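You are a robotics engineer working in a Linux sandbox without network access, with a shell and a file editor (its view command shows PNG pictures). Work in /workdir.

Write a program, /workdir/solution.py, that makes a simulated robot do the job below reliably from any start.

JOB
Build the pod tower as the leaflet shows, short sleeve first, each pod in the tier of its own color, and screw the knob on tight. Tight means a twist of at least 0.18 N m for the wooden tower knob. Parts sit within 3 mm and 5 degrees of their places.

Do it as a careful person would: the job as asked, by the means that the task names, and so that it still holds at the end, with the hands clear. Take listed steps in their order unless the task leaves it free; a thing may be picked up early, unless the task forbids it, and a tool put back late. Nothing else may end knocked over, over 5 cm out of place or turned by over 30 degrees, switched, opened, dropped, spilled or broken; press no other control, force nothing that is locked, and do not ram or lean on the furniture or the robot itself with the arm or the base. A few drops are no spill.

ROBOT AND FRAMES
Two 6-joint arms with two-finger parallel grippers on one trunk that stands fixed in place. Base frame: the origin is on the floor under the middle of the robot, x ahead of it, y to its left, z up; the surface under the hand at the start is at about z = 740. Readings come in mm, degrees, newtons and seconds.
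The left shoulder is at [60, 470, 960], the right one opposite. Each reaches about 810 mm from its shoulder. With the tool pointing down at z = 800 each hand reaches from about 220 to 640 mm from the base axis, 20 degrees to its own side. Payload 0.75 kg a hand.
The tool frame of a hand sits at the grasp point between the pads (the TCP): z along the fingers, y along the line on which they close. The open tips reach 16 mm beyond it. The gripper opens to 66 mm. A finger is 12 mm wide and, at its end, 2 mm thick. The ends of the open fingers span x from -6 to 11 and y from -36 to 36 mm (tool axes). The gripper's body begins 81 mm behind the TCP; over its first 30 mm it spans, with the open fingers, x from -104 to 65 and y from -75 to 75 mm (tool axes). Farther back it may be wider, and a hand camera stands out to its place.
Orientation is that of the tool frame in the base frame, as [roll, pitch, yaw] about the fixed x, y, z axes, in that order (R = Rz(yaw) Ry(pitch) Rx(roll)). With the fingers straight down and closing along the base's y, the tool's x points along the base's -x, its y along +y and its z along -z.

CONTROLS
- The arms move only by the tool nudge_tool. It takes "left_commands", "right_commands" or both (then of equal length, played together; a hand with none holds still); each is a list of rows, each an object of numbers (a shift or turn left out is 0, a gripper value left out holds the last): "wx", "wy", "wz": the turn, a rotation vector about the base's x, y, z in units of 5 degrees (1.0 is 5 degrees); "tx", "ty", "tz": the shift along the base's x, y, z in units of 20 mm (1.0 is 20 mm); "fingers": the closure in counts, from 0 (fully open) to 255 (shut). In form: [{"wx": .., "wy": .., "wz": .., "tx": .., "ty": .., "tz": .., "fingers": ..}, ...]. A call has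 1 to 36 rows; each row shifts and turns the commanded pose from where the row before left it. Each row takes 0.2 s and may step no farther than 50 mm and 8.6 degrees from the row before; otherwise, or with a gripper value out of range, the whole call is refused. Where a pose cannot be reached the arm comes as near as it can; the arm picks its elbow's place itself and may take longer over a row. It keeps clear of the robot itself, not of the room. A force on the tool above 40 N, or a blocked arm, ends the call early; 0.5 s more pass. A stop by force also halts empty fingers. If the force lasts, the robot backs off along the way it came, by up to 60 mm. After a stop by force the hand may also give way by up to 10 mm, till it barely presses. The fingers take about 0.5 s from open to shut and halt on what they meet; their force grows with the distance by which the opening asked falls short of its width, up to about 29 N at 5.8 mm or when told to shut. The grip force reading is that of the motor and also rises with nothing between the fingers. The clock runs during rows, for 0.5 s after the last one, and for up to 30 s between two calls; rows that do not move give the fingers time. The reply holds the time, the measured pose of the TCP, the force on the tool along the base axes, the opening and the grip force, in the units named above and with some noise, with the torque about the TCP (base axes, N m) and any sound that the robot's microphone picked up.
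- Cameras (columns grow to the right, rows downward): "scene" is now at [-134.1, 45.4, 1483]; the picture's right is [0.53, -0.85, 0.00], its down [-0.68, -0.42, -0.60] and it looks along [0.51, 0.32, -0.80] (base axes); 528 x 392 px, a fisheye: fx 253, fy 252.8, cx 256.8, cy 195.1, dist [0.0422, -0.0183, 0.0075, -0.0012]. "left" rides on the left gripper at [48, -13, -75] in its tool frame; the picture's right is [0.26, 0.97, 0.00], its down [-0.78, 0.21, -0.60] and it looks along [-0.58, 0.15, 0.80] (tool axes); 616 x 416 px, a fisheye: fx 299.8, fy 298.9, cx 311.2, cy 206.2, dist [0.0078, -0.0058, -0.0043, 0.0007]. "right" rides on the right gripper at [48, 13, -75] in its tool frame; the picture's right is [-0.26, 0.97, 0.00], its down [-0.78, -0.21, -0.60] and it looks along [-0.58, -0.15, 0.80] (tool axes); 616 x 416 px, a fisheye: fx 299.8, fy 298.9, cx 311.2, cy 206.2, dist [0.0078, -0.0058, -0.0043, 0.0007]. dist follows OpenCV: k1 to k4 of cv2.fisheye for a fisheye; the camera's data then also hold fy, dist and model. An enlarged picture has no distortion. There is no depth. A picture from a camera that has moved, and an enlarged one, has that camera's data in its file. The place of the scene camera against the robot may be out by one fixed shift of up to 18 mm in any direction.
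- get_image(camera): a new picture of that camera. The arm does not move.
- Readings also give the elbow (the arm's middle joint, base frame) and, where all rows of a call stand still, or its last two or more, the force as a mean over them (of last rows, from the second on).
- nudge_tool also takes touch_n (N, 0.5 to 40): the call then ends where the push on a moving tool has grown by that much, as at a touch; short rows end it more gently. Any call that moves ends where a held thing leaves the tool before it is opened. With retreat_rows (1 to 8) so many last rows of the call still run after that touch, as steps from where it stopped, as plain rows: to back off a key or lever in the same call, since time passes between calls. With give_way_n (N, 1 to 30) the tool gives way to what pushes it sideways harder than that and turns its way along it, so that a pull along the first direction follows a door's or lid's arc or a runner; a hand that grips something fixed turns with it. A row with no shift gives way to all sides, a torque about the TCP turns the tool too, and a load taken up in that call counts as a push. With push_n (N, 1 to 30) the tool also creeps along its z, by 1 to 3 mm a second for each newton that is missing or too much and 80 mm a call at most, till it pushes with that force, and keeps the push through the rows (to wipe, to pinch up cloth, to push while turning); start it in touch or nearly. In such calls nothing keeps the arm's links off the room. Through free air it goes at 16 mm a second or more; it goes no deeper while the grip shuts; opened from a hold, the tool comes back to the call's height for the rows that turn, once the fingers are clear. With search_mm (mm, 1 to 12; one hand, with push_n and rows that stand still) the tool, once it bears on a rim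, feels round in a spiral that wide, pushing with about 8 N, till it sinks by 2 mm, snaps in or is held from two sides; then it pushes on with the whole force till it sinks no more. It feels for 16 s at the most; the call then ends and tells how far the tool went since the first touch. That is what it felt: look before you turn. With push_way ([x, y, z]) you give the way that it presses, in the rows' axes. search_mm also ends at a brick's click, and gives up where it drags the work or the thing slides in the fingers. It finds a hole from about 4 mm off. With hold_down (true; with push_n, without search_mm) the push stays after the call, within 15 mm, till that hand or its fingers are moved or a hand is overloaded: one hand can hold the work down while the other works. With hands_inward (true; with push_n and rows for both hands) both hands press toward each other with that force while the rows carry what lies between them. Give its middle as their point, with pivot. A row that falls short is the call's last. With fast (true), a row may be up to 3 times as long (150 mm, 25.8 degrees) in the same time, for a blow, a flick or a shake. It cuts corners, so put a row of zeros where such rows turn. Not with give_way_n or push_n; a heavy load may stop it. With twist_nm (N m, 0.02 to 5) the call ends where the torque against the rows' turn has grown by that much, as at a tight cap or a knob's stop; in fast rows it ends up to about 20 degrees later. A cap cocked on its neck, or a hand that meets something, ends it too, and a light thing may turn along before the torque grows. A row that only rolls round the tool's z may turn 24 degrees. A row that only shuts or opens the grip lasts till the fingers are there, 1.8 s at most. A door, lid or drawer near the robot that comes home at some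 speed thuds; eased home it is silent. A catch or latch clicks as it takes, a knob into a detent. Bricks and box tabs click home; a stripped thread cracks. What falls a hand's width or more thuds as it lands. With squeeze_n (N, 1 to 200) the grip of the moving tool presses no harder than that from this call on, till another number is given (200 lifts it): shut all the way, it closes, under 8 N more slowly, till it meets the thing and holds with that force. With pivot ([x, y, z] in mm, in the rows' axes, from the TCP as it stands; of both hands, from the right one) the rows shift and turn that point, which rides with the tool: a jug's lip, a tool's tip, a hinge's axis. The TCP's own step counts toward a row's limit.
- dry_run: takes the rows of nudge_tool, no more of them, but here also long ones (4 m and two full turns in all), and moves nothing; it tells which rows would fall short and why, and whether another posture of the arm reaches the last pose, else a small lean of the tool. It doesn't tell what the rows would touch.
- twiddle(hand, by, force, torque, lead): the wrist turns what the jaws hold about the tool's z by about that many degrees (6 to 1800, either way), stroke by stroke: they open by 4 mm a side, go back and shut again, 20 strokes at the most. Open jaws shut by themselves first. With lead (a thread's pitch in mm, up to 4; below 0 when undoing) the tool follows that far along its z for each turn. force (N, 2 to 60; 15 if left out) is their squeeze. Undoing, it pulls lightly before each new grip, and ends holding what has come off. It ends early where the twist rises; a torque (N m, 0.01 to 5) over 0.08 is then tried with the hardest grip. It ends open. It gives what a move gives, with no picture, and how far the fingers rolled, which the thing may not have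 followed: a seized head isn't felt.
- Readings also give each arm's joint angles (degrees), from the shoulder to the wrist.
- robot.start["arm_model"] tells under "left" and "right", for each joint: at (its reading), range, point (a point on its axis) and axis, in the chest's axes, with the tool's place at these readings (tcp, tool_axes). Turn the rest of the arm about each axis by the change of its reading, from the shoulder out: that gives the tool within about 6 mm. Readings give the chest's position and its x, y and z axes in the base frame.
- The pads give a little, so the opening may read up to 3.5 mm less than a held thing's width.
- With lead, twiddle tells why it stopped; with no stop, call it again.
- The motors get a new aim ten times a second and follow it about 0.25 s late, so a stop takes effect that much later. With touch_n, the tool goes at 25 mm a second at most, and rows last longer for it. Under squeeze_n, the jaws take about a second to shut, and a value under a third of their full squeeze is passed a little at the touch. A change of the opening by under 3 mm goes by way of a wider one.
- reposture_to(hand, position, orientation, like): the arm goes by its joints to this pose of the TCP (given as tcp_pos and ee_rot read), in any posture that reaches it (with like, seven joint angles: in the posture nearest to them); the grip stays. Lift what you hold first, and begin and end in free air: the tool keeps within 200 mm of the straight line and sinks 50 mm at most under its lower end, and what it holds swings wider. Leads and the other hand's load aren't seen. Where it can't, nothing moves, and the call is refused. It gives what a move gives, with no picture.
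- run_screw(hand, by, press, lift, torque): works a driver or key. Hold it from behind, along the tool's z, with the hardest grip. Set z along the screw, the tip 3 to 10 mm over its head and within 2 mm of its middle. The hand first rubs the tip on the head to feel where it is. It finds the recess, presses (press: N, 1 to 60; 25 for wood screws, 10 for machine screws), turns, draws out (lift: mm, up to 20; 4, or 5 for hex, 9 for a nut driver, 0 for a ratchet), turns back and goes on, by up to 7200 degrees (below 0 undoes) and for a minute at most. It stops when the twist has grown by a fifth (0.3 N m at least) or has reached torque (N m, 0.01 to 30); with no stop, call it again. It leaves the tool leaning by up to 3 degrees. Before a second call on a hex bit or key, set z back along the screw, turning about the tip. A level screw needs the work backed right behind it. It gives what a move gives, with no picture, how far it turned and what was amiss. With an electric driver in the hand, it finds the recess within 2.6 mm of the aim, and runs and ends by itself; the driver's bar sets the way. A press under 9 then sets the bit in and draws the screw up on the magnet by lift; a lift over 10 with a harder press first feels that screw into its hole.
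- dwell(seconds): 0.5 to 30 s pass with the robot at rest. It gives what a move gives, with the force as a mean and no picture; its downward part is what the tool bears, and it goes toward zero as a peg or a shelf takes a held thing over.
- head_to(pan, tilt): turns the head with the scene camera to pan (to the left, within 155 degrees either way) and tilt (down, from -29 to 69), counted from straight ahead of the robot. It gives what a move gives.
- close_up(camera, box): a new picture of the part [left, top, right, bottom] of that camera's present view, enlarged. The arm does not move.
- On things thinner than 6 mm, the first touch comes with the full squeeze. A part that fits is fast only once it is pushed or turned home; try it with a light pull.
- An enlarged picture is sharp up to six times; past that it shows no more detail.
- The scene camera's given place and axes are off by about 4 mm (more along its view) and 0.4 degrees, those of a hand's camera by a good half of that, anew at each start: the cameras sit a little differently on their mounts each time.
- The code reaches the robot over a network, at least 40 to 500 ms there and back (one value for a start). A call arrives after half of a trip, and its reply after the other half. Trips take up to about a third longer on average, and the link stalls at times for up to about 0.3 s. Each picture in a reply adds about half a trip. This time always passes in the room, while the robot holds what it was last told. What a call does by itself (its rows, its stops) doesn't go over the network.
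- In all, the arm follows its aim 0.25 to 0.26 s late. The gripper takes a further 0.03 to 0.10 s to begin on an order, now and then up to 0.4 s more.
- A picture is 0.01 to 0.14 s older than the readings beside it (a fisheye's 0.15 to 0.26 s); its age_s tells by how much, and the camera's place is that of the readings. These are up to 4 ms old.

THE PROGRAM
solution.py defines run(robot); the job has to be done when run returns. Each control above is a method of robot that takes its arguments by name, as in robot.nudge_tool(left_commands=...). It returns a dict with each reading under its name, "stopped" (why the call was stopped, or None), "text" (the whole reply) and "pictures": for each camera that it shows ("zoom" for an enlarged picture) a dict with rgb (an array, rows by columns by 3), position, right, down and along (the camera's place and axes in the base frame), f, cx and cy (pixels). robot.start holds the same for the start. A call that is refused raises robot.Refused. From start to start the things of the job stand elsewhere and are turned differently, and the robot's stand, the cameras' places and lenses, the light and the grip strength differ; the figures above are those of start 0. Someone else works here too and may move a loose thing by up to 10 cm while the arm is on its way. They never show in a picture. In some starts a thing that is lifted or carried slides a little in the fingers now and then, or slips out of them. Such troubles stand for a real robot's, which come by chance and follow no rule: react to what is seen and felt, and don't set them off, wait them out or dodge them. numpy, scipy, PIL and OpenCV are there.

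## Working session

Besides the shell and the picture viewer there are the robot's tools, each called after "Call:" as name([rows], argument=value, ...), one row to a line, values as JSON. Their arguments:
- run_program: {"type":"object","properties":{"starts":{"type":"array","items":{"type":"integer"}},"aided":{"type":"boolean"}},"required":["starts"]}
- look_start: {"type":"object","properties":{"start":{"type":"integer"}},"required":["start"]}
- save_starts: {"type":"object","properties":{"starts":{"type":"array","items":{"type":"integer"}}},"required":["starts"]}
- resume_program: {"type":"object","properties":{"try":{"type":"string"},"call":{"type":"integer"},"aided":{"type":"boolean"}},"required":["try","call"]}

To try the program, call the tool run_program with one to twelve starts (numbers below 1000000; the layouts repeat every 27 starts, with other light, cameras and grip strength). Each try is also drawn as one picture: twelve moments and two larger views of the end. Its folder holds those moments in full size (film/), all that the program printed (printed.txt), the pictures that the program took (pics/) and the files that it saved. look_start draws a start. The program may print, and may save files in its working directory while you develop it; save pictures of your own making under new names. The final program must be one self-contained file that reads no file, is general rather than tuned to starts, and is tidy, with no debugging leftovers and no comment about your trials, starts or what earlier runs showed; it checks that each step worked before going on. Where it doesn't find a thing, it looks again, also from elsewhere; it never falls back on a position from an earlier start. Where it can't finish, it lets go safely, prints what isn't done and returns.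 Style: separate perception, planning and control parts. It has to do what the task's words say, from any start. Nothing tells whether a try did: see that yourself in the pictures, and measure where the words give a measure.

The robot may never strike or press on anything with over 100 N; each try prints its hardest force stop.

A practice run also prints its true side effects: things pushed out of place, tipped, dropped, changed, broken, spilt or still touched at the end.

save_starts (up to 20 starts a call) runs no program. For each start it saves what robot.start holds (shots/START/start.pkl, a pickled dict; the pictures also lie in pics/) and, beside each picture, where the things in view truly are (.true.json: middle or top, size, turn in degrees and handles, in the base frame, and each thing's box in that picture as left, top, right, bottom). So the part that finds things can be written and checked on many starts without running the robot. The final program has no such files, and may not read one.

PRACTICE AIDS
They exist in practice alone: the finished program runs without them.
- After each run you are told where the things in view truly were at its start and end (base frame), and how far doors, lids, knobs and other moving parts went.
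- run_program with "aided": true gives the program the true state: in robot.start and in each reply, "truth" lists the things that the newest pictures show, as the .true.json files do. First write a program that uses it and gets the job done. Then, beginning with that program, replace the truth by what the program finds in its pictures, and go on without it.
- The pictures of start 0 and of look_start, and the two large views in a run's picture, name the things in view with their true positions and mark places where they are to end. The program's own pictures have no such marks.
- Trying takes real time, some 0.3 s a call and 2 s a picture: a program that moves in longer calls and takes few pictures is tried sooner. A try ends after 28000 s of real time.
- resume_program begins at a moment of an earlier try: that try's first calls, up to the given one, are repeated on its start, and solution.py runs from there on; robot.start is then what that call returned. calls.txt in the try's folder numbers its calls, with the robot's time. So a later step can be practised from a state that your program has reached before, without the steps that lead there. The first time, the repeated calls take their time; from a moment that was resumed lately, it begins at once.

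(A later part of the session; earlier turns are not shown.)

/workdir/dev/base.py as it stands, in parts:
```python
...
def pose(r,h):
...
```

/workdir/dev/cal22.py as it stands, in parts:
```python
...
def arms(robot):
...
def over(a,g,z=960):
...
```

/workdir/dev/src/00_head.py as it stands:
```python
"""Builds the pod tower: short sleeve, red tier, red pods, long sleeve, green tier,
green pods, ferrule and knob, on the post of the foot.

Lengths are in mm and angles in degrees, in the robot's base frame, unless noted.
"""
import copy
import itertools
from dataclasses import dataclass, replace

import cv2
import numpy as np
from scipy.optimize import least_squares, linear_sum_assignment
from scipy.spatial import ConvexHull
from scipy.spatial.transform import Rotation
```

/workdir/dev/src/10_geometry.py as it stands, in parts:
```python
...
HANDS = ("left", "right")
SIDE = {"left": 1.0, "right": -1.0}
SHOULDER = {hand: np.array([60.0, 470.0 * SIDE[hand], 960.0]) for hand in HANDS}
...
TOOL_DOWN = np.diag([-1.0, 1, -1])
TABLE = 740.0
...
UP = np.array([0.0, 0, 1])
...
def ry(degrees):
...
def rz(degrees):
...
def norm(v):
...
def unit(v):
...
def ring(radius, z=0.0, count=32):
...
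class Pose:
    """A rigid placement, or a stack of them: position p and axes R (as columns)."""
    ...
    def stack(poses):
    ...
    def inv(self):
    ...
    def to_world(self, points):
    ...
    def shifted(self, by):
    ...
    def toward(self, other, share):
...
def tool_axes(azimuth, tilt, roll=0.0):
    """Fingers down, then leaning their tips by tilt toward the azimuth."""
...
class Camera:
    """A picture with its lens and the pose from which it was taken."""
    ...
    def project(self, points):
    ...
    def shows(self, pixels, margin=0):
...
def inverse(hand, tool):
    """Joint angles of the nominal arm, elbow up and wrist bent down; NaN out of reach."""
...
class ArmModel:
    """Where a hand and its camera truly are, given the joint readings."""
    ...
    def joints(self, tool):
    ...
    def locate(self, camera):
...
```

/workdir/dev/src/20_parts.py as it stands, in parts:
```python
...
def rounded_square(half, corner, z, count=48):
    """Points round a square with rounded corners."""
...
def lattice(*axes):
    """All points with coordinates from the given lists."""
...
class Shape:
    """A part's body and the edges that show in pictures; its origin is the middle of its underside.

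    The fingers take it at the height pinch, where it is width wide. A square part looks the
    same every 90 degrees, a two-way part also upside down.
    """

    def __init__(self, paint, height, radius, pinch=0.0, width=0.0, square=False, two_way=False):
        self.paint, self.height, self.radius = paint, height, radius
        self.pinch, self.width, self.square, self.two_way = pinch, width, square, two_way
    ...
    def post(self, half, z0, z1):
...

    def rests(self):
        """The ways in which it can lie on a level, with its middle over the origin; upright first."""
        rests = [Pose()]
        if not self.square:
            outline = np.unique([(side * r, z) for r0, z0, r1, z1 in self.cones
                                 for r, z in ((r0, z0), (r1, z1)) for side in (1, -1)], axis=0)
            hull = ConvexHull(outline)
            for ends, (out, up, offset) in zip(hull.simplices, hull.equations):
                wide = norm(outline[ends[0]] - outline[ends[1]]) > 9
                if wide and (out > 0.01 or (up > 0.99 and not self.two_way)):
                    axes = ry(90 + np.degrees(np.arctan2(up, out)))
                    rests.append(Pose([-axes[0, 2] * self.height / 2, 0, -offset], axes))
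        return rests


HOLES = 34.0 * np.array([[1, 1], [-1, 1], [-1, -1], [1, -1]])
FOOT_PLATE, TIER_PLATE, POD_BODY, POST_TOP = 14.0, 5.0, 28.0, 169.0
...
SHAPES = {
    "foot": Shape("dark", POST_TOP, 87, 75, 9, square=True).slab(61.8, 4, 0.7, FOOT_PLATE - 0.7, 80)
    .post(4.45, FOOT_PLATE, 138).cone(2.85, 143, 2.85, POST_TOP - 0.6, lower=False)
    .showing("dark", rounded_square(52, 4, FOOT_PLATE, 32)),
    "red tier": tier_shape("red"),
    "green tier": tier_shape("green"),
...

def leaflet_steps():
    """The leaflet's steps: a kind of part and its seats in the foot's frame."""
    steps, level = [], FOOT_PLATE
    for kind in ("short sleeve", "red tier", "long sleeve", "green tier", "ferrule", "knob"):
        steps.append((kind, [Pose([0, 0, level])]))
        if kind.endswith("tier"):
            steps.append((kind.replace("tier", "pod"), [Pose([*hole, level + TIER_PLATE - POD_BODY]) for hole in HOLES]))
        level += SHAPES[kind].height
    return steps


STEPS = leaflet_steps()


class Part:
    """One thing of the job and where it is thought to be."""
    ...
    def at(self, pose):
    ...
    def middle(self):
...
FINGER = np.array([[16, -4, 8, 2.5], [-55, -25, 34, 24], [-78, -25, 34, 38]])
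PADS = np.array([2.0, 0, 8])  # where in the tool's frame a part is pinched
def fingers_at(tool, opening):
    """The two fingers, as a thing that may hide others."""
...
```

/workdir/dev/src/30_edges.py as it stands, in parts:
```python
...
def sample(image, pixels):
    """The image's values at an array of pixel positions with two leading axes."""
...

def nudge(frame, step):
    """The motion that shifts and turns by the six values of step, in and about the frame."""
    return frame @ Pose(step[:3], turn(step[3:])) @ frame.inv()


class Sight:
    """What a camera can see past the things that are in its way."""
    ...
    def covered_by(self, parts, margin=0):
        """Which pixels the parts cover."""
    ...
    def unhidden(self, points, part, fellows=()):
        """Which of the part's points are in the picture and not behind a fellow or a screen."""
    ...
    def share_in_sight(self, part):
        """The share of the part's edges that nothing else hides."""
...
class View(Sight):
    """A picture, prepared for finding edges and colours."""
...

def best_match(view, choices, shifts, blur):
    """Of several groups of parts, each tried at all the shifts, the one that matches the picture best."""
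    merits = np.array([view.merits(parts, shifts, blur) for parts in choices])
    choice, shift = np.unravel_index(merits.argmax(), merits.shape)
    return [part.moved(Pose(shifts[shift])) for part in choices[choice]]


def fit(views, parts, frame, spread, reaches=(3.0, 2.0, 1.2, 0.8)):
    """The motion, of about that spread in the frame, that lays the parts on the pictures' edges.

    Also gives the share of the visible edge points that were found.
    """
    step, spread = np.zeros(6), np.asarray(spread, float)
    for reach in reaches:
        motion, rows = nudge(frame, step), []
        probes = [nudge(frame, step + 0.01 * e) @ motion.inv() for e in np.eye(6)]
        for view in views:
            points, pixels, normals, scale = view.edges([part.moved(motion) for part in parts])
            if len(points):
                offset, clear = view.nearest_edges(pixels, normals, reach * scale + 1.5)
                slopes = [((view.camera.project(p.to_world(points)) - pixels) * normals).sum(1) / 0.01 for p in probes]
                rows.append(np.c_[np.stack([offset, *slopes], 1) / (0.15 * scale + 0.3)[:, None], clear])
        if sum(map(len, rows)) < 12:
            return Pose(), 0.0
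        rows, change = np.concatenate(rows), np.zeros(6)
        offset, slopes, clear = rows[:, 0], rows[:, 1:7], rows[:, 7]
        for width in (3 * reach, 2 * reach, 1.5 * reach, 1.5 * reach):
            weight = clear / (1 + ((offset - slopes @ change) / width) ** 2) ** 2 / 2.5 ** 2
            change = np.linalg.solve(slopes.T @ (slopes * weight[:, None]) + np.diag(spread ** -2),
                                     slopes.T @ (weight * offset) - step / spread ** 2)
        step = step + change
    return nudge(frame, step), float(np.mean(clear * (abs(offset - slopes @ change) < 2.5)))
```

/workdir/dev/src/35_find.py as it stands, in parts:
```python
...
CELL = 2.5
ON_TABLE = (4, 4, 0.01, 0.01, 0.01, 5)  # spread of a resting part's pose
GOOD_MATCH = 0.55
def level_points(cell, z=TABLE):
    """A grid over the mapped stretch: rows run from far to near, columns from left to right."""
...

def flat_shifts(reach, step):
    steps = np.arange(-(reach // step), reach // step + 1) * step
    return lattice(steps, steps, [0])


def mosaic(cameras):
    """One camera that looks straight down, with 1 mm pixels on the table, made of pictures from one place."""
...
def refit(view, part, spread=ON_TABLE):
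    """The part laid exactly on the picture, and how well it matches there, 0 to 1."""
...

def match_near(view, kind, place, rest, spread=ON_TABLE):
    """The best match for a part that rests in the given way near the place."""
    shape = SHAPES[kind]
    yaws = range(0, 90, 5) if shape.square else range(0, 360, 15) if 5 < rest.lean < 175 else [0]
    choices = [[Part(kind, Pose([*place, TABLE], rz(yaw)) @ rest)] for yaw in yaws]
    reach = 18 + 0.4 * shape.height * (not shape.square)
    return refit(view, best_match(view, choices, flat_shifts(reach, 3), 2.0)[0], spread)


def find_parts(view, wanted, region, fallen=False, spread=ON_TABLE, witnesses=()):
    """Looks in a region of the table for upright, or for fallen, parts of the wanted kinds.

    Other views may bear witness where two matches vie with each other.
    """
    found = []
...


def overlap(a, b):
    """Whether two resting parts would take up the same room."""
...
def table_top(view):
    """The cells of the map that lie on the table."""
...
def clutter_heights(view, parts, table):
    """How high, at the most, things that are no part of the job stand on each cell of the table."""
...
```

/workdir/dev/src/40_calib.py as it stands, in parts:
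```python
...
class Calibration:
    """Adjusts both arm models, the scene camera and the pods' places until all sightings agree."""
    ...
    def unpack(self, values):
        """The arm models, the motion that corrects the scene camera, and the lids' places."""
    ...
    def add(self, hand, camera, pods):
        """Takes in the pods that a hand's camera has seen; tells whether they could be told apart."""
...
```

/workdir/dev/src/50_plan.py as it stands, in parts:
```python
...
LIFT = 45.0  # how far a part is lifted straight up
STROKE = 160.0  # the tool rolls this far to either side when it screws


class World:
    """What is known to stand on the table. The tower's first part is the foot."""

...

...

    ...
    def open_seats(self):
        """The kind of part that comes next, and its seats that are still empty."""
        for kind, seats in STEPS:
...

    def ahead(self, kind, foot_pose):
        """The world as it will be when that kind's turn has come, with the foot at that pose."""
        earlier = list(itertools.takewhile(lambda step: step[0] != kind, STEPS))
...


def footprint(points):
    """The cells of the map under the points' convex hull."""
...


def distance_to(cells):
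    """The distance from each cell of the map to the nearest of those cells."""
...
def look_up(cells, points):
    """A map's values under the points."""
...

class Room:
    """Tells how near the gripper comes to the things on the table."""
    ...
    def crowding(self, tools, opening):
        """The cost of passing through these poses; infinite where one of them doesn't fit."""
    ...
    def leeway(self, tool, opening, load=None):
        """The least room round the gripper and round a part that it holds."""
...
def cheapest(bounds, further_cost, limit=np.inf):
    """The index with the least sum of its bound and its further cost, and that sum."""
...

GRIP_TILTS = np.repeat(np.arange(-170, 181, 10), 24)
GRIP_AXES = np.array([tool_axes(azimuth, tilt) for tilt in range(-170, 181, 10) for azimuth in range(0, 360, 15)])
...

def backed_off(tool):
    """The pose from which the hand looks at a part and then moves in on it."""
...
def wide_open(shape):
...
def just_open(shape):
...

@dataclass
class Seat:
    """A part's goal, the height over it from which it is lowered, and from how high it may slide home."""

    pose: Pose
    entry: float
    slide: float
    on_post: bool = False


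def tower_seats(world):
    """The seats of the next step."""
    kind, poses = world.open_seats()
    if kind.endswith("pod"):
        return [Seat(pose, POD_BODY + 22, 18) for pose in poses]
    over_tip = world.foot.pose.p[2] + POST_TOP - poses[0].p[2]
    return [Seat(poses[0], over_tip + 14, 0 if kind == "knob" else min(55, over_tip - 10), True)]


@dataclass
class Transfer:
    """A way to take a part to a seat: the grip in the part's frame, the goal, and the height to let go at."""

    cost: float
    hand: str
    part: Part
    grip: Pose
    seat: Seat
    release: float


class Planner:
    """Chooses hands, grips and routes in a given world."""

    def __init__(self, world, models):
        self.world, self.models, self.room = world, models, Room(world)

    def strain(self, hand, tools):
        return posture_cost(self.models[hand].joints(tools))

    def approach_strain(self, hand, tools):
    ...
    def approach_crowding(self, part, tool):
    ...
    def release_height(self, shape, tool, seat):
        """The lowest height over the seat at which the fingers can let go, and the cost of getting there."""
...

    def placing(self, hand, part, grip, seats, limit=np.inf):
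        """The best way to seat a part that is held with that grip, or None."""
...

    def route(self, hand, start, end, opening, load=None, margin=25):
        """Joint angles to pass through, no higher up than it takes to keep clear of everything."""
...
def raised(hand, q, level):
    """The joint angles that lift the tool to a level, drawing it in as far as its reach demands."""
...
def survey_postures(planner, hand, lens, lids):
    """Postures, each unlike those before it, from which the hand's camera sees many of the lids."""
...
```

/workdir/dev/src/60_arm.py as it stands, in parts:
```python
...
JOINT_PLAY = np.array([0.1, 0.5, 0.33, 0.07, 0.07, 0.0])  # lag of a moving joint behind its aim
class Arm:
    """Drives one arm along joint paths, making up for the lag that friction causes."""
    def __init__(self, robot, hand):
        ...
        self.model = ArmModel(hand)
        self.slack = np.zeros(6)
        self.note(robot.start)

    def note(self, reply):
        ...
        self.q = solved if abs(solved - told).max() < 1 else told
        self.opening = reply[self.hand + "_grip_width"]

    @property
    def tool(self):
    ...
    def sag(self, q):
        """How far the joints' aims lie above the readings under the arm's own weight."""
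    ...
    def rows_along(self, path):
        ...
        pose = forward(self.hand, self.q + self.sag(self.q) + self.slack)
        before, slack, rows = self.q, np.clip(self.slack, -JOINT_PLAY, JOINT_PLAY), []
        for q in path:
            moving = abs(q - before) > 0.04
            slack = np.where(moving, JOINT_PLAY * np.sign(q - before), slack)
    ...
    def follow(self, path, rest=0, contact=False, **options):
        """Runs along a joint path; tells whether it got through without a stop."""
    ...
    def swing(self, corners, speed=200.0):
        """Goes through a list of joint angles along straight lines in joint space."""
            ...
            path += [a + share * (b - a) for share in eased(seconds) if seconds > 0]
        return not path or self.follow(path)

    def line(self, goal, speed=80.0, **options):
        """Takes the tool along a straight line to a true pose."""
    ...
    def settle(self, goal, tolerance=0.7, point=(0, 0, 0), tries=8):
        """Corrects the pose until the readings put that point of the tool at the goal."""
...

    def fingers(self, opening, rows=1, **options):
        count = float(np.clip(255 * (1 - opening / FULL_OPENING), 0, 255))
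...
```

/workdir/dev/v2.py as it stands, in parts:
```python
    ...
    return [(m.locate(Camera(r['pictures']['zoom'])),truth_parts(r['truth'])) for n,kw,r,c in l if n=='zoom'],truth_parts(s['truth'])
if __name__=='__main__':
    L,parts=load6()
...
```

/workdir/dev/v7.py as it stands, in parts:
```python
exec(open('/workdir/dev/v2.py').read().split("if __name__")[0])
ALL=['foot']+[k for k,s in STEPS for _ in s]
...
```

```bash
cd /workdir; python - <<'E'
s=open('dev/src/20_parts.py').read()
a=s.index("def leaflet_steps():"); b=s.index("STEPS = leaflet_steps()")
s=s[:a]+'''def leaflet_steps():
    """The leaflet's steps: a kind of part, the kind that bears it, and its seats in the bearer's frame."""
    steps, level = [], FOOT_PLATE
    for kind in ("short sleeve", "red tier", "long sleeve", "green tier", "ferrule", "knob"):
        steps.append((kind, "foot", [Pose([0, 0, level])]))
        if kind.endswith("tier"):
            steps.append((kind.replace("tier", "pod"), kind, [Pose([*hole, TIER_PLATE - POD_BODY]) for hole in HOLES]))
        level += SHAPES[kind].height
    return steps


'''+s[b:]
s=s.replace("STEPS = leaflet_steps()\n","STEPS = leaflet_steps()\nALL_KINDS = [\"foot\"] + [kind for kind, _, seats in STEPS for _ in seats]\n")
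s=s.replace('''    def rests(self):''','''    def flips(self):
        """The turns, end over end, after which it looks the same."""
        return [Pose(), Pose([0, 0, self.height], ry(180))][:1 + self.two_way]

    def rests(self):''')
open('dev/src/20_parts.py','w').write(s)

s=open('dev/src/30_edges.py').read()
a=s.index("def best_match("); b=s.index("def fit(")
s=s[:a]+'''def best_motion(views, parts, turns, shifts, blur):
    """The one of the turns, followed by one of the shifts, that matches the parts best with the pictures."""
    merits = np.array([sum(view.merits([part.moved(motion) for part in parts], shifts, blur) for view in views)
                       for motion in turns])
    row, column = np.unravel_index(merits.argmax(), merits.shape)
    return turns[row].shifted(shifts[column])


'''+s[b:]
s=s.replace('''def nudge(frame, step):''','''def nudge(frame, step):''')
open('dev/src/30_edges.py','w').write(s)

s=open('dev/src/35_find.py').read()
a=s.index("def match_near("); b=s.index("def find_parts(")
s=s[:a]+'''def yaws_about(place, angles):
    return [nudge(Pose(place), [0, 0, 0, 0, 0, angle]) for angle in angles]


def match_near(view, kind, place, rest, spread=ON_TABLE):
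    """The best match for a part that rests in the given way near the place."""
    part = Part(kind, rest.shifted([*place, TABLE]))
    angles = range(0, 90, 5) if part.shape.square else range(0, 360, 15) if 5 < rest.lean < 175 else [0]
    shifts = flat_shifts(18 + 0.4 * part.shape.height * (not part.shape.square), 3)
    return refit(view, part.moved(best_motion([view], [part], yaws_about(part.middle, angles), shifts, 2.0)), spread)


'''+s[b:]
open('dev/src/35_find.py','w').write(s)

s=open('dev/src/50_plan.py').read()
a=s.index("class World:"); b=s.index("def footprint(")
s=s[:a]+s[b:]
a=s.index("def footprint("); b=s.index("class Room:")
maps=s[a:b]; s=s[:a]+s[b:]
f=open('dev/src/35_find.py').read()
f=f.replace("def flat_shifts(",maps+"def flat_shifts(")
open('dev/src/35_find.py','w').write(f)

a=s.index("GRIP_TILTS ="); b=s.index("def backed_off(")
s=s[:a]+'''def grips_at(part, tilt):
    """Poses of the tool on the part, tilted so against its axis, with the jaws level and pointing down."""
    shape = part.shape
    axes = np.array([tool_axes(azimuth, tilt) for azimuth in range(0, 360, 90 if shape.square else 15)])
    tools = part.pose @ Pose([0, 0, shape.pinch] - axes @ PADS, axes)
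    tips = tools.p[:, 2] + (tools.R[:, 2] @ lattice(FINGER[0, 1:3], [0], FINGER[0, :1]).T).min(1)
    floor = part.corners[:, 2].min() + 3 + shape.square * (TIER_PLATE + 1)
    tools = tools.shifted(np.maximum(floor - tips, 0)[:, None] * UP)
    return tools[(abs(tools.R[:, 2, 1]) < 0.13) & (tools.R[:, 2, 2] < -0.45)]


'''+s[b:]
a=s.index("@dataclass\nclass Seat:"); b=s.index("    def strain(self")
s=s[:a]+'''@dataclass
class Seat:
    """A place for a part, the height over it from which it is lowered, and from how high it may slide home."""

    pose: Pose
    entry: float
    slide: float
    on: str


def tower_seats(world):
    """The seats of the leaflet's next step."""
    kind, poses = world.open_seats()
    if kind.endswith("pod"):
        return [Seat(pose, POD_BODY + 22, 18, "tier") for pose in poses]
    to_tip = world.tip[2] - poses[0].p[2]
    if kind == "knob":
        return [Seat(poses[0], to_tip + HOVER, 0, "thread")]
    return [Seat(poses[0], to_tip + HOVER, min(55, to_tip - 10), "post")]


@dataclass
class Placing:
    """How a held part is seated: its pose there, and the height over that at which it is let go."""

    cost: float
    hand: str
    seat: Seat
    goal: Pose
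    release: float


@dataclass
class Transfer:
    """How a part is taken to a seat; the grip is the tool's pose in the part's frame."""

    cost: float
    part: Part
    grip: Pose
    placing: Placing


class Planner:
    """Chooses hands, grips and routes in a given world. With some whim, it leaves the beaten track."""

    def __init__(self, world, models, whim=0):
        self.world, self.models, self.room = world, models, Room(world)
        self.whim, self.dice = min(0.4 * whim, 1.2), np.random.default_rng(whim)

    def given(self, world):
        return Planner(world, self.models)

'''+s[b:]
a=s.index("    def placing(self"); b=s.index("    def route(self")
s=s[:a]+'''    def placing(self, hand, shape, grip, seats, limit=np.inf):
        """The best way to seat a part that is held with that grip, or None."""
        options = [(seat, seat.pose @ Pose(R=rz(spin)) @ flip) for seat in seats for flip in shape.flips()
                   for spin in range(0, 360, 90 if shape.square else 15)]
        tools = Pose.stack([goal for _, goal in options]) @ grip
        bounds = sum(self.strain(hand, tools.shifted(height * UP)) for height in (seats[0].slide / 2, seats[0].entry)) / 2
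        bounds[(abs(tools.R[:, 2, 1]) > 0.3) | (tools.R[:, 2, 2] > -0.4)] = np.inf
        if seats[0].on == "thread":
            bounds += np.nan_to_num(abs(self.models[hand].joints(tools)[:, 5] - STROKE * SIDE[hand])) / 60
        releases = {}

        def further_cost(index):
            cost, releases[index] = self.release_height(shape, tools[index], options[index][0])
            return cost

        index, cost = cheapest(bounds + self.whim * self.dice.random(len(bounds)), further_cost, limit)
        return None if index is None else Placing(cost, hand, *options[index], releases[index])

    def transfer(self, parts, seats, enough=0.0):
        """The best way to take one of the parts to one of the seats, or the first good enough; else None."""
        options = []
        for part, hand, tilt in itertools.product(parts, HANDS, [0] if seats[0].on == "thread" else range(-170, 181, 10)):
            for flip in part.shape.flips() if abs(tilt) <= 90 or not part.shape.two_way else []:
                tools = grips_at(part.at(part.pose @ flip), tilt)
                if len(tools.p):
                    bounds = self.approach_strain(hand, tools) + 0.3 * self.strain(hand, tools.shifted(LIFT * UP))
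                    bounds += 1.5 * (tools.R[:, 2, 2] + 1) + 0.5 * (tilt < 0) + self.whim * self.dice.random(len(bounds))
                    options.append((bounds, hand, part, tools))
        best, limit = None, np.inf
        for bounds, hand, part, tools in sorted(options, key=lambda option: option[0].min()):
            index, cost = cheapest(bounds, lambda i: self.approach_crowding(part, tools[i]), limit)
            if index is not None:
                grip = part.pose.inv() @ tools[index]
                placing = self.placing(hand, part.shape, grip, seats, limit - cost)
                if placing:
                    limit = cost + placing.cost
                    best = Transfer(limit, part, grip, placing)
            if limit < enough:
                break
        return best

    def peeks(self, hand, hover, load, lens):
        """A pose on either side of the hover from which the hand's camera sees the stud past its load."""
        foot, poses = self.world.foot, []
        stud = np.concatenate([ring(5, z, 6) for z in (0, -6, -12)]) + self.world.tip
        for side in (1, -1):
            options = []
            for x, y, z in lattice((0, -30), (35, 60, 90, 120), (0, -40)):
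                tool = hover.shifted(hover.R @ [x, side * y, z] + 12 * UP)
                sight = Sight(lens.at(tool @ self.models[hand].mount), [fingers_at(tool, load.shape.width), load.moved(tool)])
                seen = sight.unhidden(stud, foot) & sight.camera.shows(sight.camera.project(stud), 30)
                options.append((self.strain(hand, tool) / 4 + norm([x, y, z]) / 100 + 4 * (1 - seen.mean()), tool))
            index, cost = cheapest(np.array([cost for cost, _ in options]), lambda i: 0 if self.room.leeway(
                options[i][1], load.shape.width, load) > 15 else np.inf, 3.5)
            poses += [] if index is None else [options[index][1]]
        return poses

'''+s[b:]
s=s.replace("STROKE = 160.0","HOVER = 14.0  # how far over the post's tip a part waits\nSTROKE = 160.0")
open('dev/src/50_plan.py','w').write(s)
E
cat > dev/src/45_world.py <<'E'

# ======================================================================================
# Perception: keeping track of what stands where
# ======================================================================================

BY_HAND = (4, 4, 2, 0.4, 0.4, 5)  # spread of a resting part's pose as a hand's camera sees it


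@dataclass
class World:
    """What is known to stand on the table. The tower's first part is the foot."""

    table: np.ndarray
    clutter: np.ndarray
    tower: list
    loose: list

    @property
    def foot(self):
        return self.tower[0]

    @property
    def tip(self):
        return self.foot.pose.to_world([0, 0, POST_TOP])

    @property
    def parts(self):
        return self.tower + self.loose

    def without(self, part):
        return replace(self, tower=[p for p in self.tower if p is not part], loose=[p for p in self.loose if p is not part])

    def missing(self, held=()):
        """The kinds of the parts whose whereabouts aren't known."""
        return list((Counter(ALL_KINDS) - Counter(part.kind for part in [*self.parts, *held])).elements())

    def open_seats(self):
        """The kind of part that comes next, and its seats that are still empty."""
        for kind, bearer, seats in STEPS:
            base = next(part.pose for part in self.tower if part.kind == bearer)
            taken = [part.pose.p for part in self.tower if part.kind == kind]
            empty = [base @ seat for seat in seats if all(norm((base @ seat).p - place) > 25 for place in taken)]
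            if empty:
                return kind, empty
        return None, []

    def ahead(self, kind, foot_pose):
        """The world as it will be when that kind's turn has come, with the foot at that pose."""
        world = replace(self, tower=[self.foot.at(foot_pose)])
        while world.open_seats()[0] != kind:
            earlier, seats = world.open_seats()
            world.tower = world.tower + [Part(earlier, seat) for seat in seats]
            world.loose = [part for part in world.loose if part.kind != earlier]
        return world


def first_world(view, witnesses=()):
    """The world as a mosaic shows it before the work begins."""
    table = table_top(view)
    parts = find_parts(view, ALL_KINDS, distance_to(table) < 15, witnesses=witnesses)
    return World(table, clutter_heights(view, parts, table), *([part for part in parts if (part.kind == "foot") == is_foot]
                                                               for is_foot in (True, False)))


def search_table(view, world, held=(), spread=ON_TABLE):
    """The world with those of its missing parts added that the view shows, upright or fallen."""
    for fallen in (False, True):
        found = find_parts(view.behind(world.parts), world.missing(held), distance_to(world.table) < 15, fallen, spread)
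        found = [part for part in found if not any(overlap(part, other) for other in world.parts)]
        world = replace(world, tower=[p for p in found if p.kind == "foot"] or world.tower,
                        loose=world.loose + [p for p in found if p.kind != "foot"])
    return world


def track_tower(view, tower):
    """The tower where the view shows it, or None."""
    base = tower[0].pose
    for reach, step, angles in ((6, 2, [0]), (130, 5, range(-45, 46, 6))):
        motion = best_motion([view], tower, yaws_about(base.p, angles), flat_shifts(reach, step), 0.6 * step)
        finer, share = fit([view], [part.moved(motion) for part in tower], Pose(motion.to_world(base.p)), ON_TABLE)
        if share > GOOD_MATCH:
            return [part.moved(finer @ motion) for part in tower]
    return None


def track_loose(view, world):
    """The loose parts that are still in their places, or may be so out of sight."""
    loose = []
    for part in world.loose:
        sight = view.behind(world.without(part).parts)
        seen, match = (part, 1.0) if sight.share_in_sight(part) < 0.4 else refit(sight, part)
        loose += [seen] * int(match > GOOD_MATCH)
    return loose


def seating(view, world, part):
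    """A part of the tower where the view shows it, on its seat or over it, and how well it matches there."""
    sight = view.behind(world.without(part).parts)
    rises = np.arange(-1, max(world.tip[2] - part.pose.p[2], 1) + 2 if "pod" not in part.kind else 30, 1.0)
    motion = best_motion([sight], [part], [Pose()], rises[:, None] * UP, 1.0)
    return refit(sight, part.moved(motion), (0.7, 0.7, 1.5, 1, 1, 4))


def sight_part(view, part):
    """A resting part as a hand's camera sees it, and how well it matches there."""
    motion = best_motion([view], [part], [Pose()], flat_shifts(9, 1.5), 1.5)
    return refit(view, part.moved(motion), BY_HAND)


def sight_load(view, tool, load):
    """The held part in the tool's frame, which it may have slid or swung in, and how well it matches."""
    pads = tool @ Pose(PADS)
    swings = [nudge(pads, [0, 0, 0, 0, angle, 0]) for angle in (0, -6, 6, -13, 13, -21, 21, -30, 30)]
    best = (load, 0.0)
    for turns, reach in ((swings[:1], 3), (swings, 12)):
        shifts = lattice(np.arange(-reach, reach + 1, 1.5), [0], np.arange(-reach, reach + 1, 1.5)) @ tool.R.T
        part = load.moved(tool)
        part = part.moved(best_motion([view], [part], turns, shifts, 1.0))
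        motion, share = fit([view], [part], pads, (2, 0.7, 2, 1, 4, 1), (2.0, 1.2, 0.8, 0.6))
        if share > best[1] + 0.03:
            best = (part.moved(tool.inv() @ motion), share)
        if share > 0.8:
            break
    return best


def sight_tower(views, world):
    """The motion that takes the tower to where a hand's camera sees it, and how well it matches there."""
    coarse = best_motion(views, world.tower, [Pose()], flat_shifts(6, 1.5), 1.2)
    tower = [part.moved(coarse) for part in world.tower]
    tip = Pose(coarse.to_world(world.tip))
    motion, share = fit(views, tower, tip, (3, 3, 2, 0.5, 0.5, 1.5), (2.0, 1.5, 1.0))
    tower = [part.moved(motion) for part in tower]
    finer, _ = fit([view.behind(tower[1:]) for view in views], tower[:1], tip, (1, 1, 1, 0.3, 0.3, 1.5), (1.2, 0.8, 0.6))
    return finer @ motion @ coarse, share


class Eyes:
    """Takes the pictures."""

    def __init__(self, robot):
        self.robot = robot
        self.lenses = {hand: Camera(robot.get_image(camera=hand)["pictures"][hand]) for hand in HANDS}
        self.correction = Pose()
        self.tiles = []

    def _enlarged(self, name, camera, middle, half):
        corner = np.clip(middle - half, 0, camera.size - 2 * half).astype(int).tolist()
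        reply = self.robot.close_up(camera=name, box=corner + [c + 2 * half for c in corner])
        return Camera(reply["pictures"]["zoom"])

    def face_table(self):
        self.robot.head_to(pan=0, tilt=48)
        self.robot.dwell(seconds=0.5)
        self.tiles = [Camera(self.robot.get_image(camera="scene")["pictures"]["scene"])]

    def scene(self, anew=True):
        """The whole table as a mosaic of the scene camera's enlarged pictures."""
        whole = self.tiles[0]
        if anew:
            self.tiles[1:] = [self._enlarged("scene", whole, whole.project([480, y, TABLE]), 72) for y in (-430, 0, 430)]
        return View(mosaic([tile.at(self.correction @ tile.told) for tile in self.tiles]))

    def hand(self, arm, focus=None):
        """What a hand's camera sees, enlarged about the points of focus if there are any."""
        if focus is None:
            camera = Camera(self.robot.get_image(camera=arm.hand)["pictures"][arm.hand])
        else:
            lens = self.lenses[arm.hand].at(arm.tool @ arm.model.mount)
            pixels = np.clip(lens.project(focus), 0, lens.size)
            half = int(np.clip(np.ptp(pixels, axis=0).max() / 2 + 30, 60, 150))
            camera = self._enlarged(arm.hand, lens, (pixels.min(0) + pixels.max(0)) / 2, half)
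        return View(arm.model.locate(camera), [fingers_at(arm.tool, arm.opening)])
E
sed -i 's/^from dataclasses/from collections import Counter\nfrom dataclasses/' dev/src/00_head.py
cat > dev/src/55_site.py <<'E'

# ======================================================================================
# Planning: where the tower is built, and where parts are put aside
# ======================================================================================

UPRIGHT_REACH = 550.0  # how far from its shoulder a hand can screw the knob on
DRAG_LAG = 12.0  # how far the foot stays behind the hand's aim


@dataclass
class Site:
    """Where the foot is to stand, the parts in its way, and the hand and tool pose that drag it there."""

    pose: Pose
    swept: np.ndarray
    blockers: list
    hand: str = None
    tool: Pose = None


def spans(points):
    """The level distances from the left and the right shoulder."""
    return np.stack([norm((points - SHOULDER[hand])[..., :2]) for hand in HANDS], -1)


def drag_grip(planner, shift):
    """The cost, hand and tool pose of the best grip on the post for dragging the foot by the shift."""
    foot = planner.world.foot
    options = [(hand, tool) for tilt in (34, 42, 50, 58) for tool in grips_at(foot, tilt) for hand in HANDS]
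    bounds = np.array([sum(planner.approach_strain(hand, tool.shifted(share * shift)) for share in (0, 0.5, 1.1)) / 3
                       for hand, tool in options])
    index, cost = cheapest(bounds, lambda i: planner.approach_crowding(foot, options[i][1]))
    return (cost, None, None) if index is None else (cost, *options[index])


def choose_site(planner):
    """A site where one hand can screw the knob on and both can serve the tower, with the least to clear away."""
    world = planner.world
    foot, plate = world.foot, world.foot.pose.to_world(rounded_square(62.5, 4, 0, 16))
    places = np.r_[[foot.pose.p], lattice(range(280, 620, 15), range(-240, 241, 15), [TABLE])]
    shifts, near, far = places - foot.pose.p, spans(places).min(1), spans(places).max(1)
    moving = norm(shifts) > 0
    bounds = norm(shifts) / 250 + 1.2 * moving + (np.maximum(near - 500, 0) / 55) ** 2 + (np.maximum(far - 625, 0) / 45) ** 2
    bounds[near > UPRIGHT_REACH - 20 * moving] = np.inf
    for knob in (part for part in world.loose if part.kind == "knob"):
        bounds += 0.8 * (spans(knob.middle)[spans(places).argmin(1)] > 570)
    inland, sites = distance_to(~world.table | (world.clutter > 0)), {}

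    def further_cost(index):
        swept = np.r_[plate, plate + shifts[index]]
        sides = ConvexHull(swept[:, :2]).equations
        blockers = [part for part in world.loose
                    if moving[index] and (part.corners[:, :2] @ sides[:, :2].T + sides[:, 2]).max(1).min() < 22]
        sites[index] = Site(foot.pose.shifted(shifts[index]), footprint(swept), blockers)
        if not moving[index]:
            return 0.0
        if look_up(inland, plate + shifts[index]).min() < 30:
            return np.inf
        cost = sum(1 + 0.5 * part.shape.square for part in blockers)
        if bounds[index] + cost < best[0]:
            strain, sites[index].hand, sites[index].tool = drag_grip(planner, shifts[index])
            cost += strain / 2
            best[0] = min(best[0], bounds[index] + cost)
        return cost

    best = [np.inf]
    return sites.get(cheapest(bounds, further_cost)[0])


def free_spots(world, part, site):
    """Seats on the open table for a part, the handiest first."""
    others = world.without(part)
    taken = np.any([~world.table, world.clutter > 0, site.swept, *(footprint(p.corners) for p in others.parts)], axis=0)
    spots = lattice(range(260, 700, 20), range(-600, 601, 20), [TABLE])
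    elbow_room = np.minimum(look_up(distance_to(taken), spots), look_up(distance_to(site.swept), spots) - 20) - part.shape.radius
    near, main = spans(spots).min(1), spans(spots)[:, spans(site.pose.p).argmin()]
    behind = (spots[:, 0] > site.pose.p[0]) & (abs(spots[:, 1] - 1.3 * site.pose.p[1]) < 120)
    cost = (np.maximum(45 - elbow_room, 0) / 25) ** 2 + norm(spots - part.middle) / 700 + 1.5 * behind
    cost += (np.maximum(abs(near - 420) - 80, 0) / 70) ** 2 + np.maximum(main - 530, 0) / (20 if part.kind == "knob" else 500)
    cost[elbow_room < 14] = np.inf
    while np.isfinite(cost).any():
        spot = spots[cost.argmin()]
        cost[norm(spots - spot) < 50] = np.inf
        yield spot


def table_seats(spot, rest):
    turns = range(0, 90, 15) if rest.lean < 5 else range(0, 360, 30)
    return [Seat(Pose(spot, rz(angle)) @ rest, LIFT, 6, "table") for angle in turns]


def ready(planner, part, site):
    """Whether the part can go straight from its place to the tower when its turn has come."""
    world = planner.world.ahead(part.kind, site.pose)
    return planner.given(world).transfer([part], tower_seats(world), enough=4) is not None


def plan_relay(planner, part, site):
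    """A transfer that stands the part on a free spot from which it can go to the tower; or that lays it over."""
    world, rests = planner.world, part.shape.rests()
    inverted = part.pose.lean > 150 and not part.shape.two_way
    for spot in itertools.islice(free_spots(world, part, site), 16):
        plan = planner.transfer([part], table_seats(spot, next(r for r in rests if (5 < r.lean < 150) == inverted)), 1.0)
        if plan and (inverted or ready(planner.given(world.without(part)), part.at(plan.placing.goal), site)):
            return plan
    return None


def plan_setting_down(planner, hand, load, site):
    """A placing that puts a held part on a free spot: upright, or else as it hangs in the fingers."""
    hanging = Pose(R=TOOL_DOWN @ load.pose.R)
    hanging = hanging.shifted(-load.at(hanging).middle * [1, 1, 0] - load.at(hanging).corners[:, 2].min() * UP)
    for rest in (Pose(), hanging):
        for spot in itertools.islice(free_spots(planner.world, load.at(Pose(site.pose.p)), site), 16):
            seats = [replace(seat, slide=6 if rest is not hanging else 25) for seat in table_seats(spot, rest)]
            placing = planner.placing(hand, load.shape, load.pose.inv(), seats)
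            if placing:
                return placing
    return None
E
cat > dev/src/70_build.py <<'E'

# ======================================================================================
# Control: the steps of the job
# ======================================================================================

PARK = {hand: inverse(hand, Pose([280, 540 * SIDE[hand], 1080], TOOL_DOWN)) for hand in HANDS}
TIGHT = 0.3  # N m at the wrist, beyond its own friction


class Setback(Exception):
    """A step didn't work; the robot may look and try again."""


class Stuck(Exception):
    """The job can't be finished."""


class Builder:
    def __init__(self, robot):
        self.arms = {hand: Arm(robot, hand) for hand in HANDS}
        self.eyes = Eyes(robot)
        self.world = self.planner = None
        self.margin = 50.0
        self.setbacks = 0
        self.unchecked = None
        self.tight = False

    def believe(self, world):
        self.world = world
        self.planner = Planner(world, {hand: arm.model for hand, arm in self.arms.items()}, self.setbacks)

    @property
    def loads(self):
        return [arm.load for arm in self.arms.values() if arm.load]

    # ---- Moving -----------------------------------------------------------------------

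    def require(self, arm, worked, what):
        """Raises a setback if a move didn't work or the hand has lost its load."""
        if arm.load and arm.opening < arm.load.shape.width - 7:
            kind, arm.load = arm.load.kind, None
            raise Setback(f"the {kind} slipped out of the fingers")
        if not worked:
            raise Setback(f"could not {what}")

    def travel(self, arm, q):
        self.require(arm, np.isfinite(q).all(), "reach the next pose")
        corners = self.planner.route(arm.hand, arm.q, q, arm.opening, arm.load, self.margin)
        self.require(arm, arm.swing(corners), "move freely")

    def park(self):
        for arm in self.arms.values():
            for _ in range(3):
                if abs(arm.q - PARK[arm.hand]).max() > 5:
                    with suppress(Setback):
                        self.travel(arm, PARK[arm.hand])

    # ---- Looking ----------------------------------------------------------------------

    def set_up(self):
        """Clears the view, finds the parts and learns the arms' errors."""
        for hand, arm in self.arms.items():
            arm.swing([raised(hand, arm.q, 1080), PARK[hand]])
        self.eyes.face_table()
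        scene = self.eyes.scene()
        self.believe(first_world(scene))
        pods = [part for part in self.world.loose if part.kind.endswith("pod")]
        if len(pods) < 4:
            raise Stuck("too few pods are in view")
        calibration = Calibration(scene.camera, pods)
        views = [view for arm in self.arms.values() for view in self.calibrate(arm, calibration, pods)]
        self.eyes.correction, self.margin = calibration.unpack(calibration.values)[1], 25.0
        witnesses = [View(arm.model.locate(view.camera)) for arm, view in views]
        self.believe(first_world(self.eyes.scene(), witnesses))

    def calibrate(self, arm, calibration, pods):
        """Looks at the pods from varied postures; gives the views that were of use."""
        region = distance_to(np.any([footprint(pod.corners) for pod in pods], axis=0)) < 70
        postures = survey_postures(self.planner, arm.hand, self.eyes.lenses[arm.hand], calibration.lids)
        views = []
        for q in itertools.islice(postures, 14):
            with suppress(Setback):
                self.travel(arm, q)
                view = self.eyes.hand(arm)
                seen = find_parts(view, [pod.kind for pod in pods], region, spread=(8, 8, 8, 2, 2, 5))
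                views += [(arm, view)] * calibration.add(arm.hand, view.camera, seen)
                for hand, model in calibration.unpack(calibration.values)[0].items():
                    self.arms[hand].model = model
            if len(views) == 7:
                break
        self.believe(self.world)
        self.park()
        if len(views) < 4:
            raise Stuck(f"the {arm.hand} hand's camera doesn't find the pods")
        return views

    def survey(self):
        """Clears the view and brings the world up to date, checking the part that was seated last."""
        self.park()
        view, world, newest = self.eyes.scene(), self.world, self.unchecked
        if world.tower:
            tower = track_tower(view.behind(world.loose), world.without(newest).tower)
            if tower is None:
                raise Stuck("the tower is not to be seen")
            motion = tower[0].pose @ world.foot.pose.inv()
            world = replace(world, tower=tower)
        world = replace(world, loose=track_loose(view, replace(world, tower=self.world.tower)))
        if newest:
            self.unchecked, newest = None, newest.moved(motion)
            seen, match = seating(view, world, newest)
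            if match > GOOD_MATCH and (norm(seen.pose.p - newest.pose.p) < 3 or seen.kind == "knob"):
                world = replace(world, tower=world.tower + [seen])
                self.setbacks = 0
            else:
                print(f"The {newest.kind} is not on its seat.")
        world = search_table(view, world, self.loads)
        self.believe(replace(world, clutter=clutter_heights(view, world.parts, world.table)))

    def seek(self, kind):
        """Looks with the hands' cameras into what the scene camera can't see, until a part of the kind is found."""
        view, points = self.eyes.scene(anew=False), level_points(10 * CELL)
        hidden = sample(view.covered_by(self.world.parts).astype(np.float32), view.camera.project(points)) > 0.5
        points = points[hidden & self.world.table[::10, ::10]]
        for arm in self.arms.values():
            for q in itertools.islice(survey_postures(self.planner, arm.hand, self.eyes.lenses[arm.hand], points), 5):
                self.travel(arm, q)
                self.believe(search_table(self.eyes.hand(arm), self.world, self.loads, BY_HAND))
                if self.world.missing(self.loads).count(kind) < ALL_KINDS.count(kind) - sum(p.kind == kind for p in self.world.tower[1:]):
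                    return
            self.park()
        raise Setback(f"could not find the {kind}")

    def check_load(self, arm):
        """Measures how the part lies in the fingers; gives the view."""
        close = arm.load.shape.radius < 20
        view = self.eyes.hand(arm, arm.load.moved(arm.tool).corners if close else None)
        load, match = sight_load(view, arm.tool, arm.load)
        self.require(arm, match > 0.4, f"make out the {load.kind} in the fingers")
        arm.load = load
        return view

    # ---- Handling ---------------------------------------------------------------------

    def close_on(self, arm, part, grip):
        """Looks at a part from close by, moves in and grips it; gives the part as it was seen."""
        arm.fingers(wide_open(part.shape))
        self.travel(arm, arm.model.joints(backed_off(part.pose @ grip)))
        seen, match = sight_part(self.eyes.hand(arm).behind(self.world.without(part).parts), part)
        if match < GOOD_MATCH - 0.1:
            if part in self.world.loose:
                self.believe(self.world.without(part))
            raise Setback(f"the {part.kind} is no longer where it was")
        tool = seen.pose @ grip
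        reached = arm.line(tool.toward(backed_off(tool), 0.12), 60) and arm.settle(tool, 1.2, PADS)
        if reached:
            arm.fingers(0)
        if not reached or not -7 < arm.opening - part.shape.width < 2:
            self.let_go(arm, part.shape, backed_off(arm.tool))
            raise Setback(f"could not grip the {part.kind}")
        return seen

    def let_go(self, arm, shape, retreat):
        arm.relax()
        arm.fingers(just_open(shape))
        arm.load = None
        arm.line(retreat)

    def pick(self, plan):
        arm = self.arms[plan.placing.hand]
        seen = self.close_on(arm, plan.part, plan.grip)
        self.believe(self.world.without(plan.part))
        arm.load = seen.moved(arm.tool.inv())
        arm.load.pose.p[1] -= arm.load.middle[1]
        self.require(arm, arm.line(arm.tool.shifted(LIFT * UP)), f"lift the {seen.kind}")

    def place(self, placing):
        """Takes the held part to its seat and leaves it there."""
        arm, seat, goal = self.arms[placing.hand], placing.seat, placing.goal
        kind, shape = arm.load.kind, arm.load.shape

        def tool_at(height):
            return goal.shifted(height * UP) @ arm.load.pose.inv()

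        views = []
        if seat.on in ("post", "thread"):
            focus = np.r_[ring(45, 0), ring(45, -70)] + self.world.tip
            for peek in self.planner.peeks(arm.hand, tool_at(seat.entry), arm.load, self.eyes.lenses[arm.hand]):
                self.travel(arm, arm.model.joints(peek))
                views.append(self.eyes.hand(arm, focus).behind([arm.load.moved(arm.tool), *self.world.loose]))
        self.travel(arm, arm.model.joints(tool_at(seat.entry)))
        view = self.check_load(arm)
        if seat.on != "table":
            views = views or [view.behind([arm.load.moved(arm.tool), *self.world.loose])]
            motion, match = sight_tower(views, self.world)
            self.require(arm, match > 0.4, "find the tower where it was")
            goal = goal if seat.on == "tier" else motion @ goal
        self.require(arm, np.isfinite(self.planner.room.crowding([tool_at(seat.entry)], shape.width)) and all(
            np.isfinite(self.planner.strain(arm.hand, tool_at(h))) or np.isfinite(arm.model.joints(tool_at(h))).all()
            for h in (placing.release, seat.entry)), f"seat the {kind} as it now lies in the fingers")
        if seat.on in ("post", "thread"):
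            self.thread(arm, tool_at, seat)
        else:
            self.require(arm, arm.settle(tool_at(seat.entry - 12), 1.5, arm.load.middle), f"line up the {kind}")
        if seat.on == "thread":
            self.turn_knob(arm, goal.p)
        else:
            low = tool_at(placing.release - (seat.on == "table"))
            if not arm.lower(low, 9 if seat.on == "post" else 5):
                arm.line(tool_at(seat.entry), 50, contact=True)
                self.require(arm, False, f"lower the {kind} onto its seat")
            self.require(arm, True, "")
            self.let_go(arm, shape, arm.tool.shifted((seat.entry - placing.release) * UP))
        part = Part(kind, seat.pose)
        if seat.on == "table":
            self.believe(replace(self.world, loose=self.world.loose + [part]))
        else:
            self.unchecked = part
            self.believe(replace(self.world, tower=self.world.tower + [part]))

    def thread(self, arm, tool_at, seat):
        """Slips the held part's hole over the stud."""
        kind, tip = arm.load.kind, seat.entry - HOVER
        hole = (arm.tool.inv() @ tool_at(0) @ arm.load.pose).R.T @ [0, 0, 0] + lower_end(arm.load, arm.tool)
        for height in (tip + 9, tip + 5):
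            arm.step(tool_at(height), hole)
        self.require(arm, arm.settle(tool_at(tip + 3.5), 0.6, hole), f"line up the {kind}")
        depth = 5 if kind == "knob" else 9
        entered = arm.lower(tool_at(tip - depth), 5, 25)
        self.require(arm, True, "")
        if entered:
            before = arm.load
            self.check_load(arm)
            entered = norm(lower_end(arm.load, arm.tool) - lower_end(before, arm.tool)) < 3
        if not entered:
            arm.line(arm.tool.shifted((HOVER + depth) * UP), 40)
            raise Setback(f"the {kind} did not go over the stud")

    def drag(self, site):
        """Slides the foot to the site by its post."""
        arm, foot = self.arms[site.hand], self.world.foot
        self.close_on(arm, foot, foot.pose.inv() @ site.tool)
        start, shift = arm.tool, site.pose.p - foot.pose.p
        arm.line(start.shifted(shift + DRAG_LAG * unit(shift) + UP), 40, contact=True)
        moved = (arm.tool.p - start.p) * [1, 1, 0]
        arm.relax()
        arm.fingers(wide_open(foot.shape))
        arm.line(backed_off(arm.tool))
        self.believe(replace(self.world, tower=[part.moved(Pose(moved)) for part in self.world.tower]))

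    # ---- The knob ---------------------------------------------------------------------

    def stroke(self, arm, axis):
        """Turns the gripped knob as far as the wrist goes; tells whether it turned freely all the way."""
        start, angle = arm.tool, STROKE + arm.q[5] * SIDE[arm.hand]
        shares = np.linspace(0, 1, int(angle / 8) + 2)[1:]
        path = [arm.model.joints(nudge(Pose(axis), [0, 0, -3 - s, 0, 0, -angle * s]) @ start) for s in shares]
        return arm.follow(path, contact=True, twist_nm=0.2)

    def tighten(self, arm, friction):
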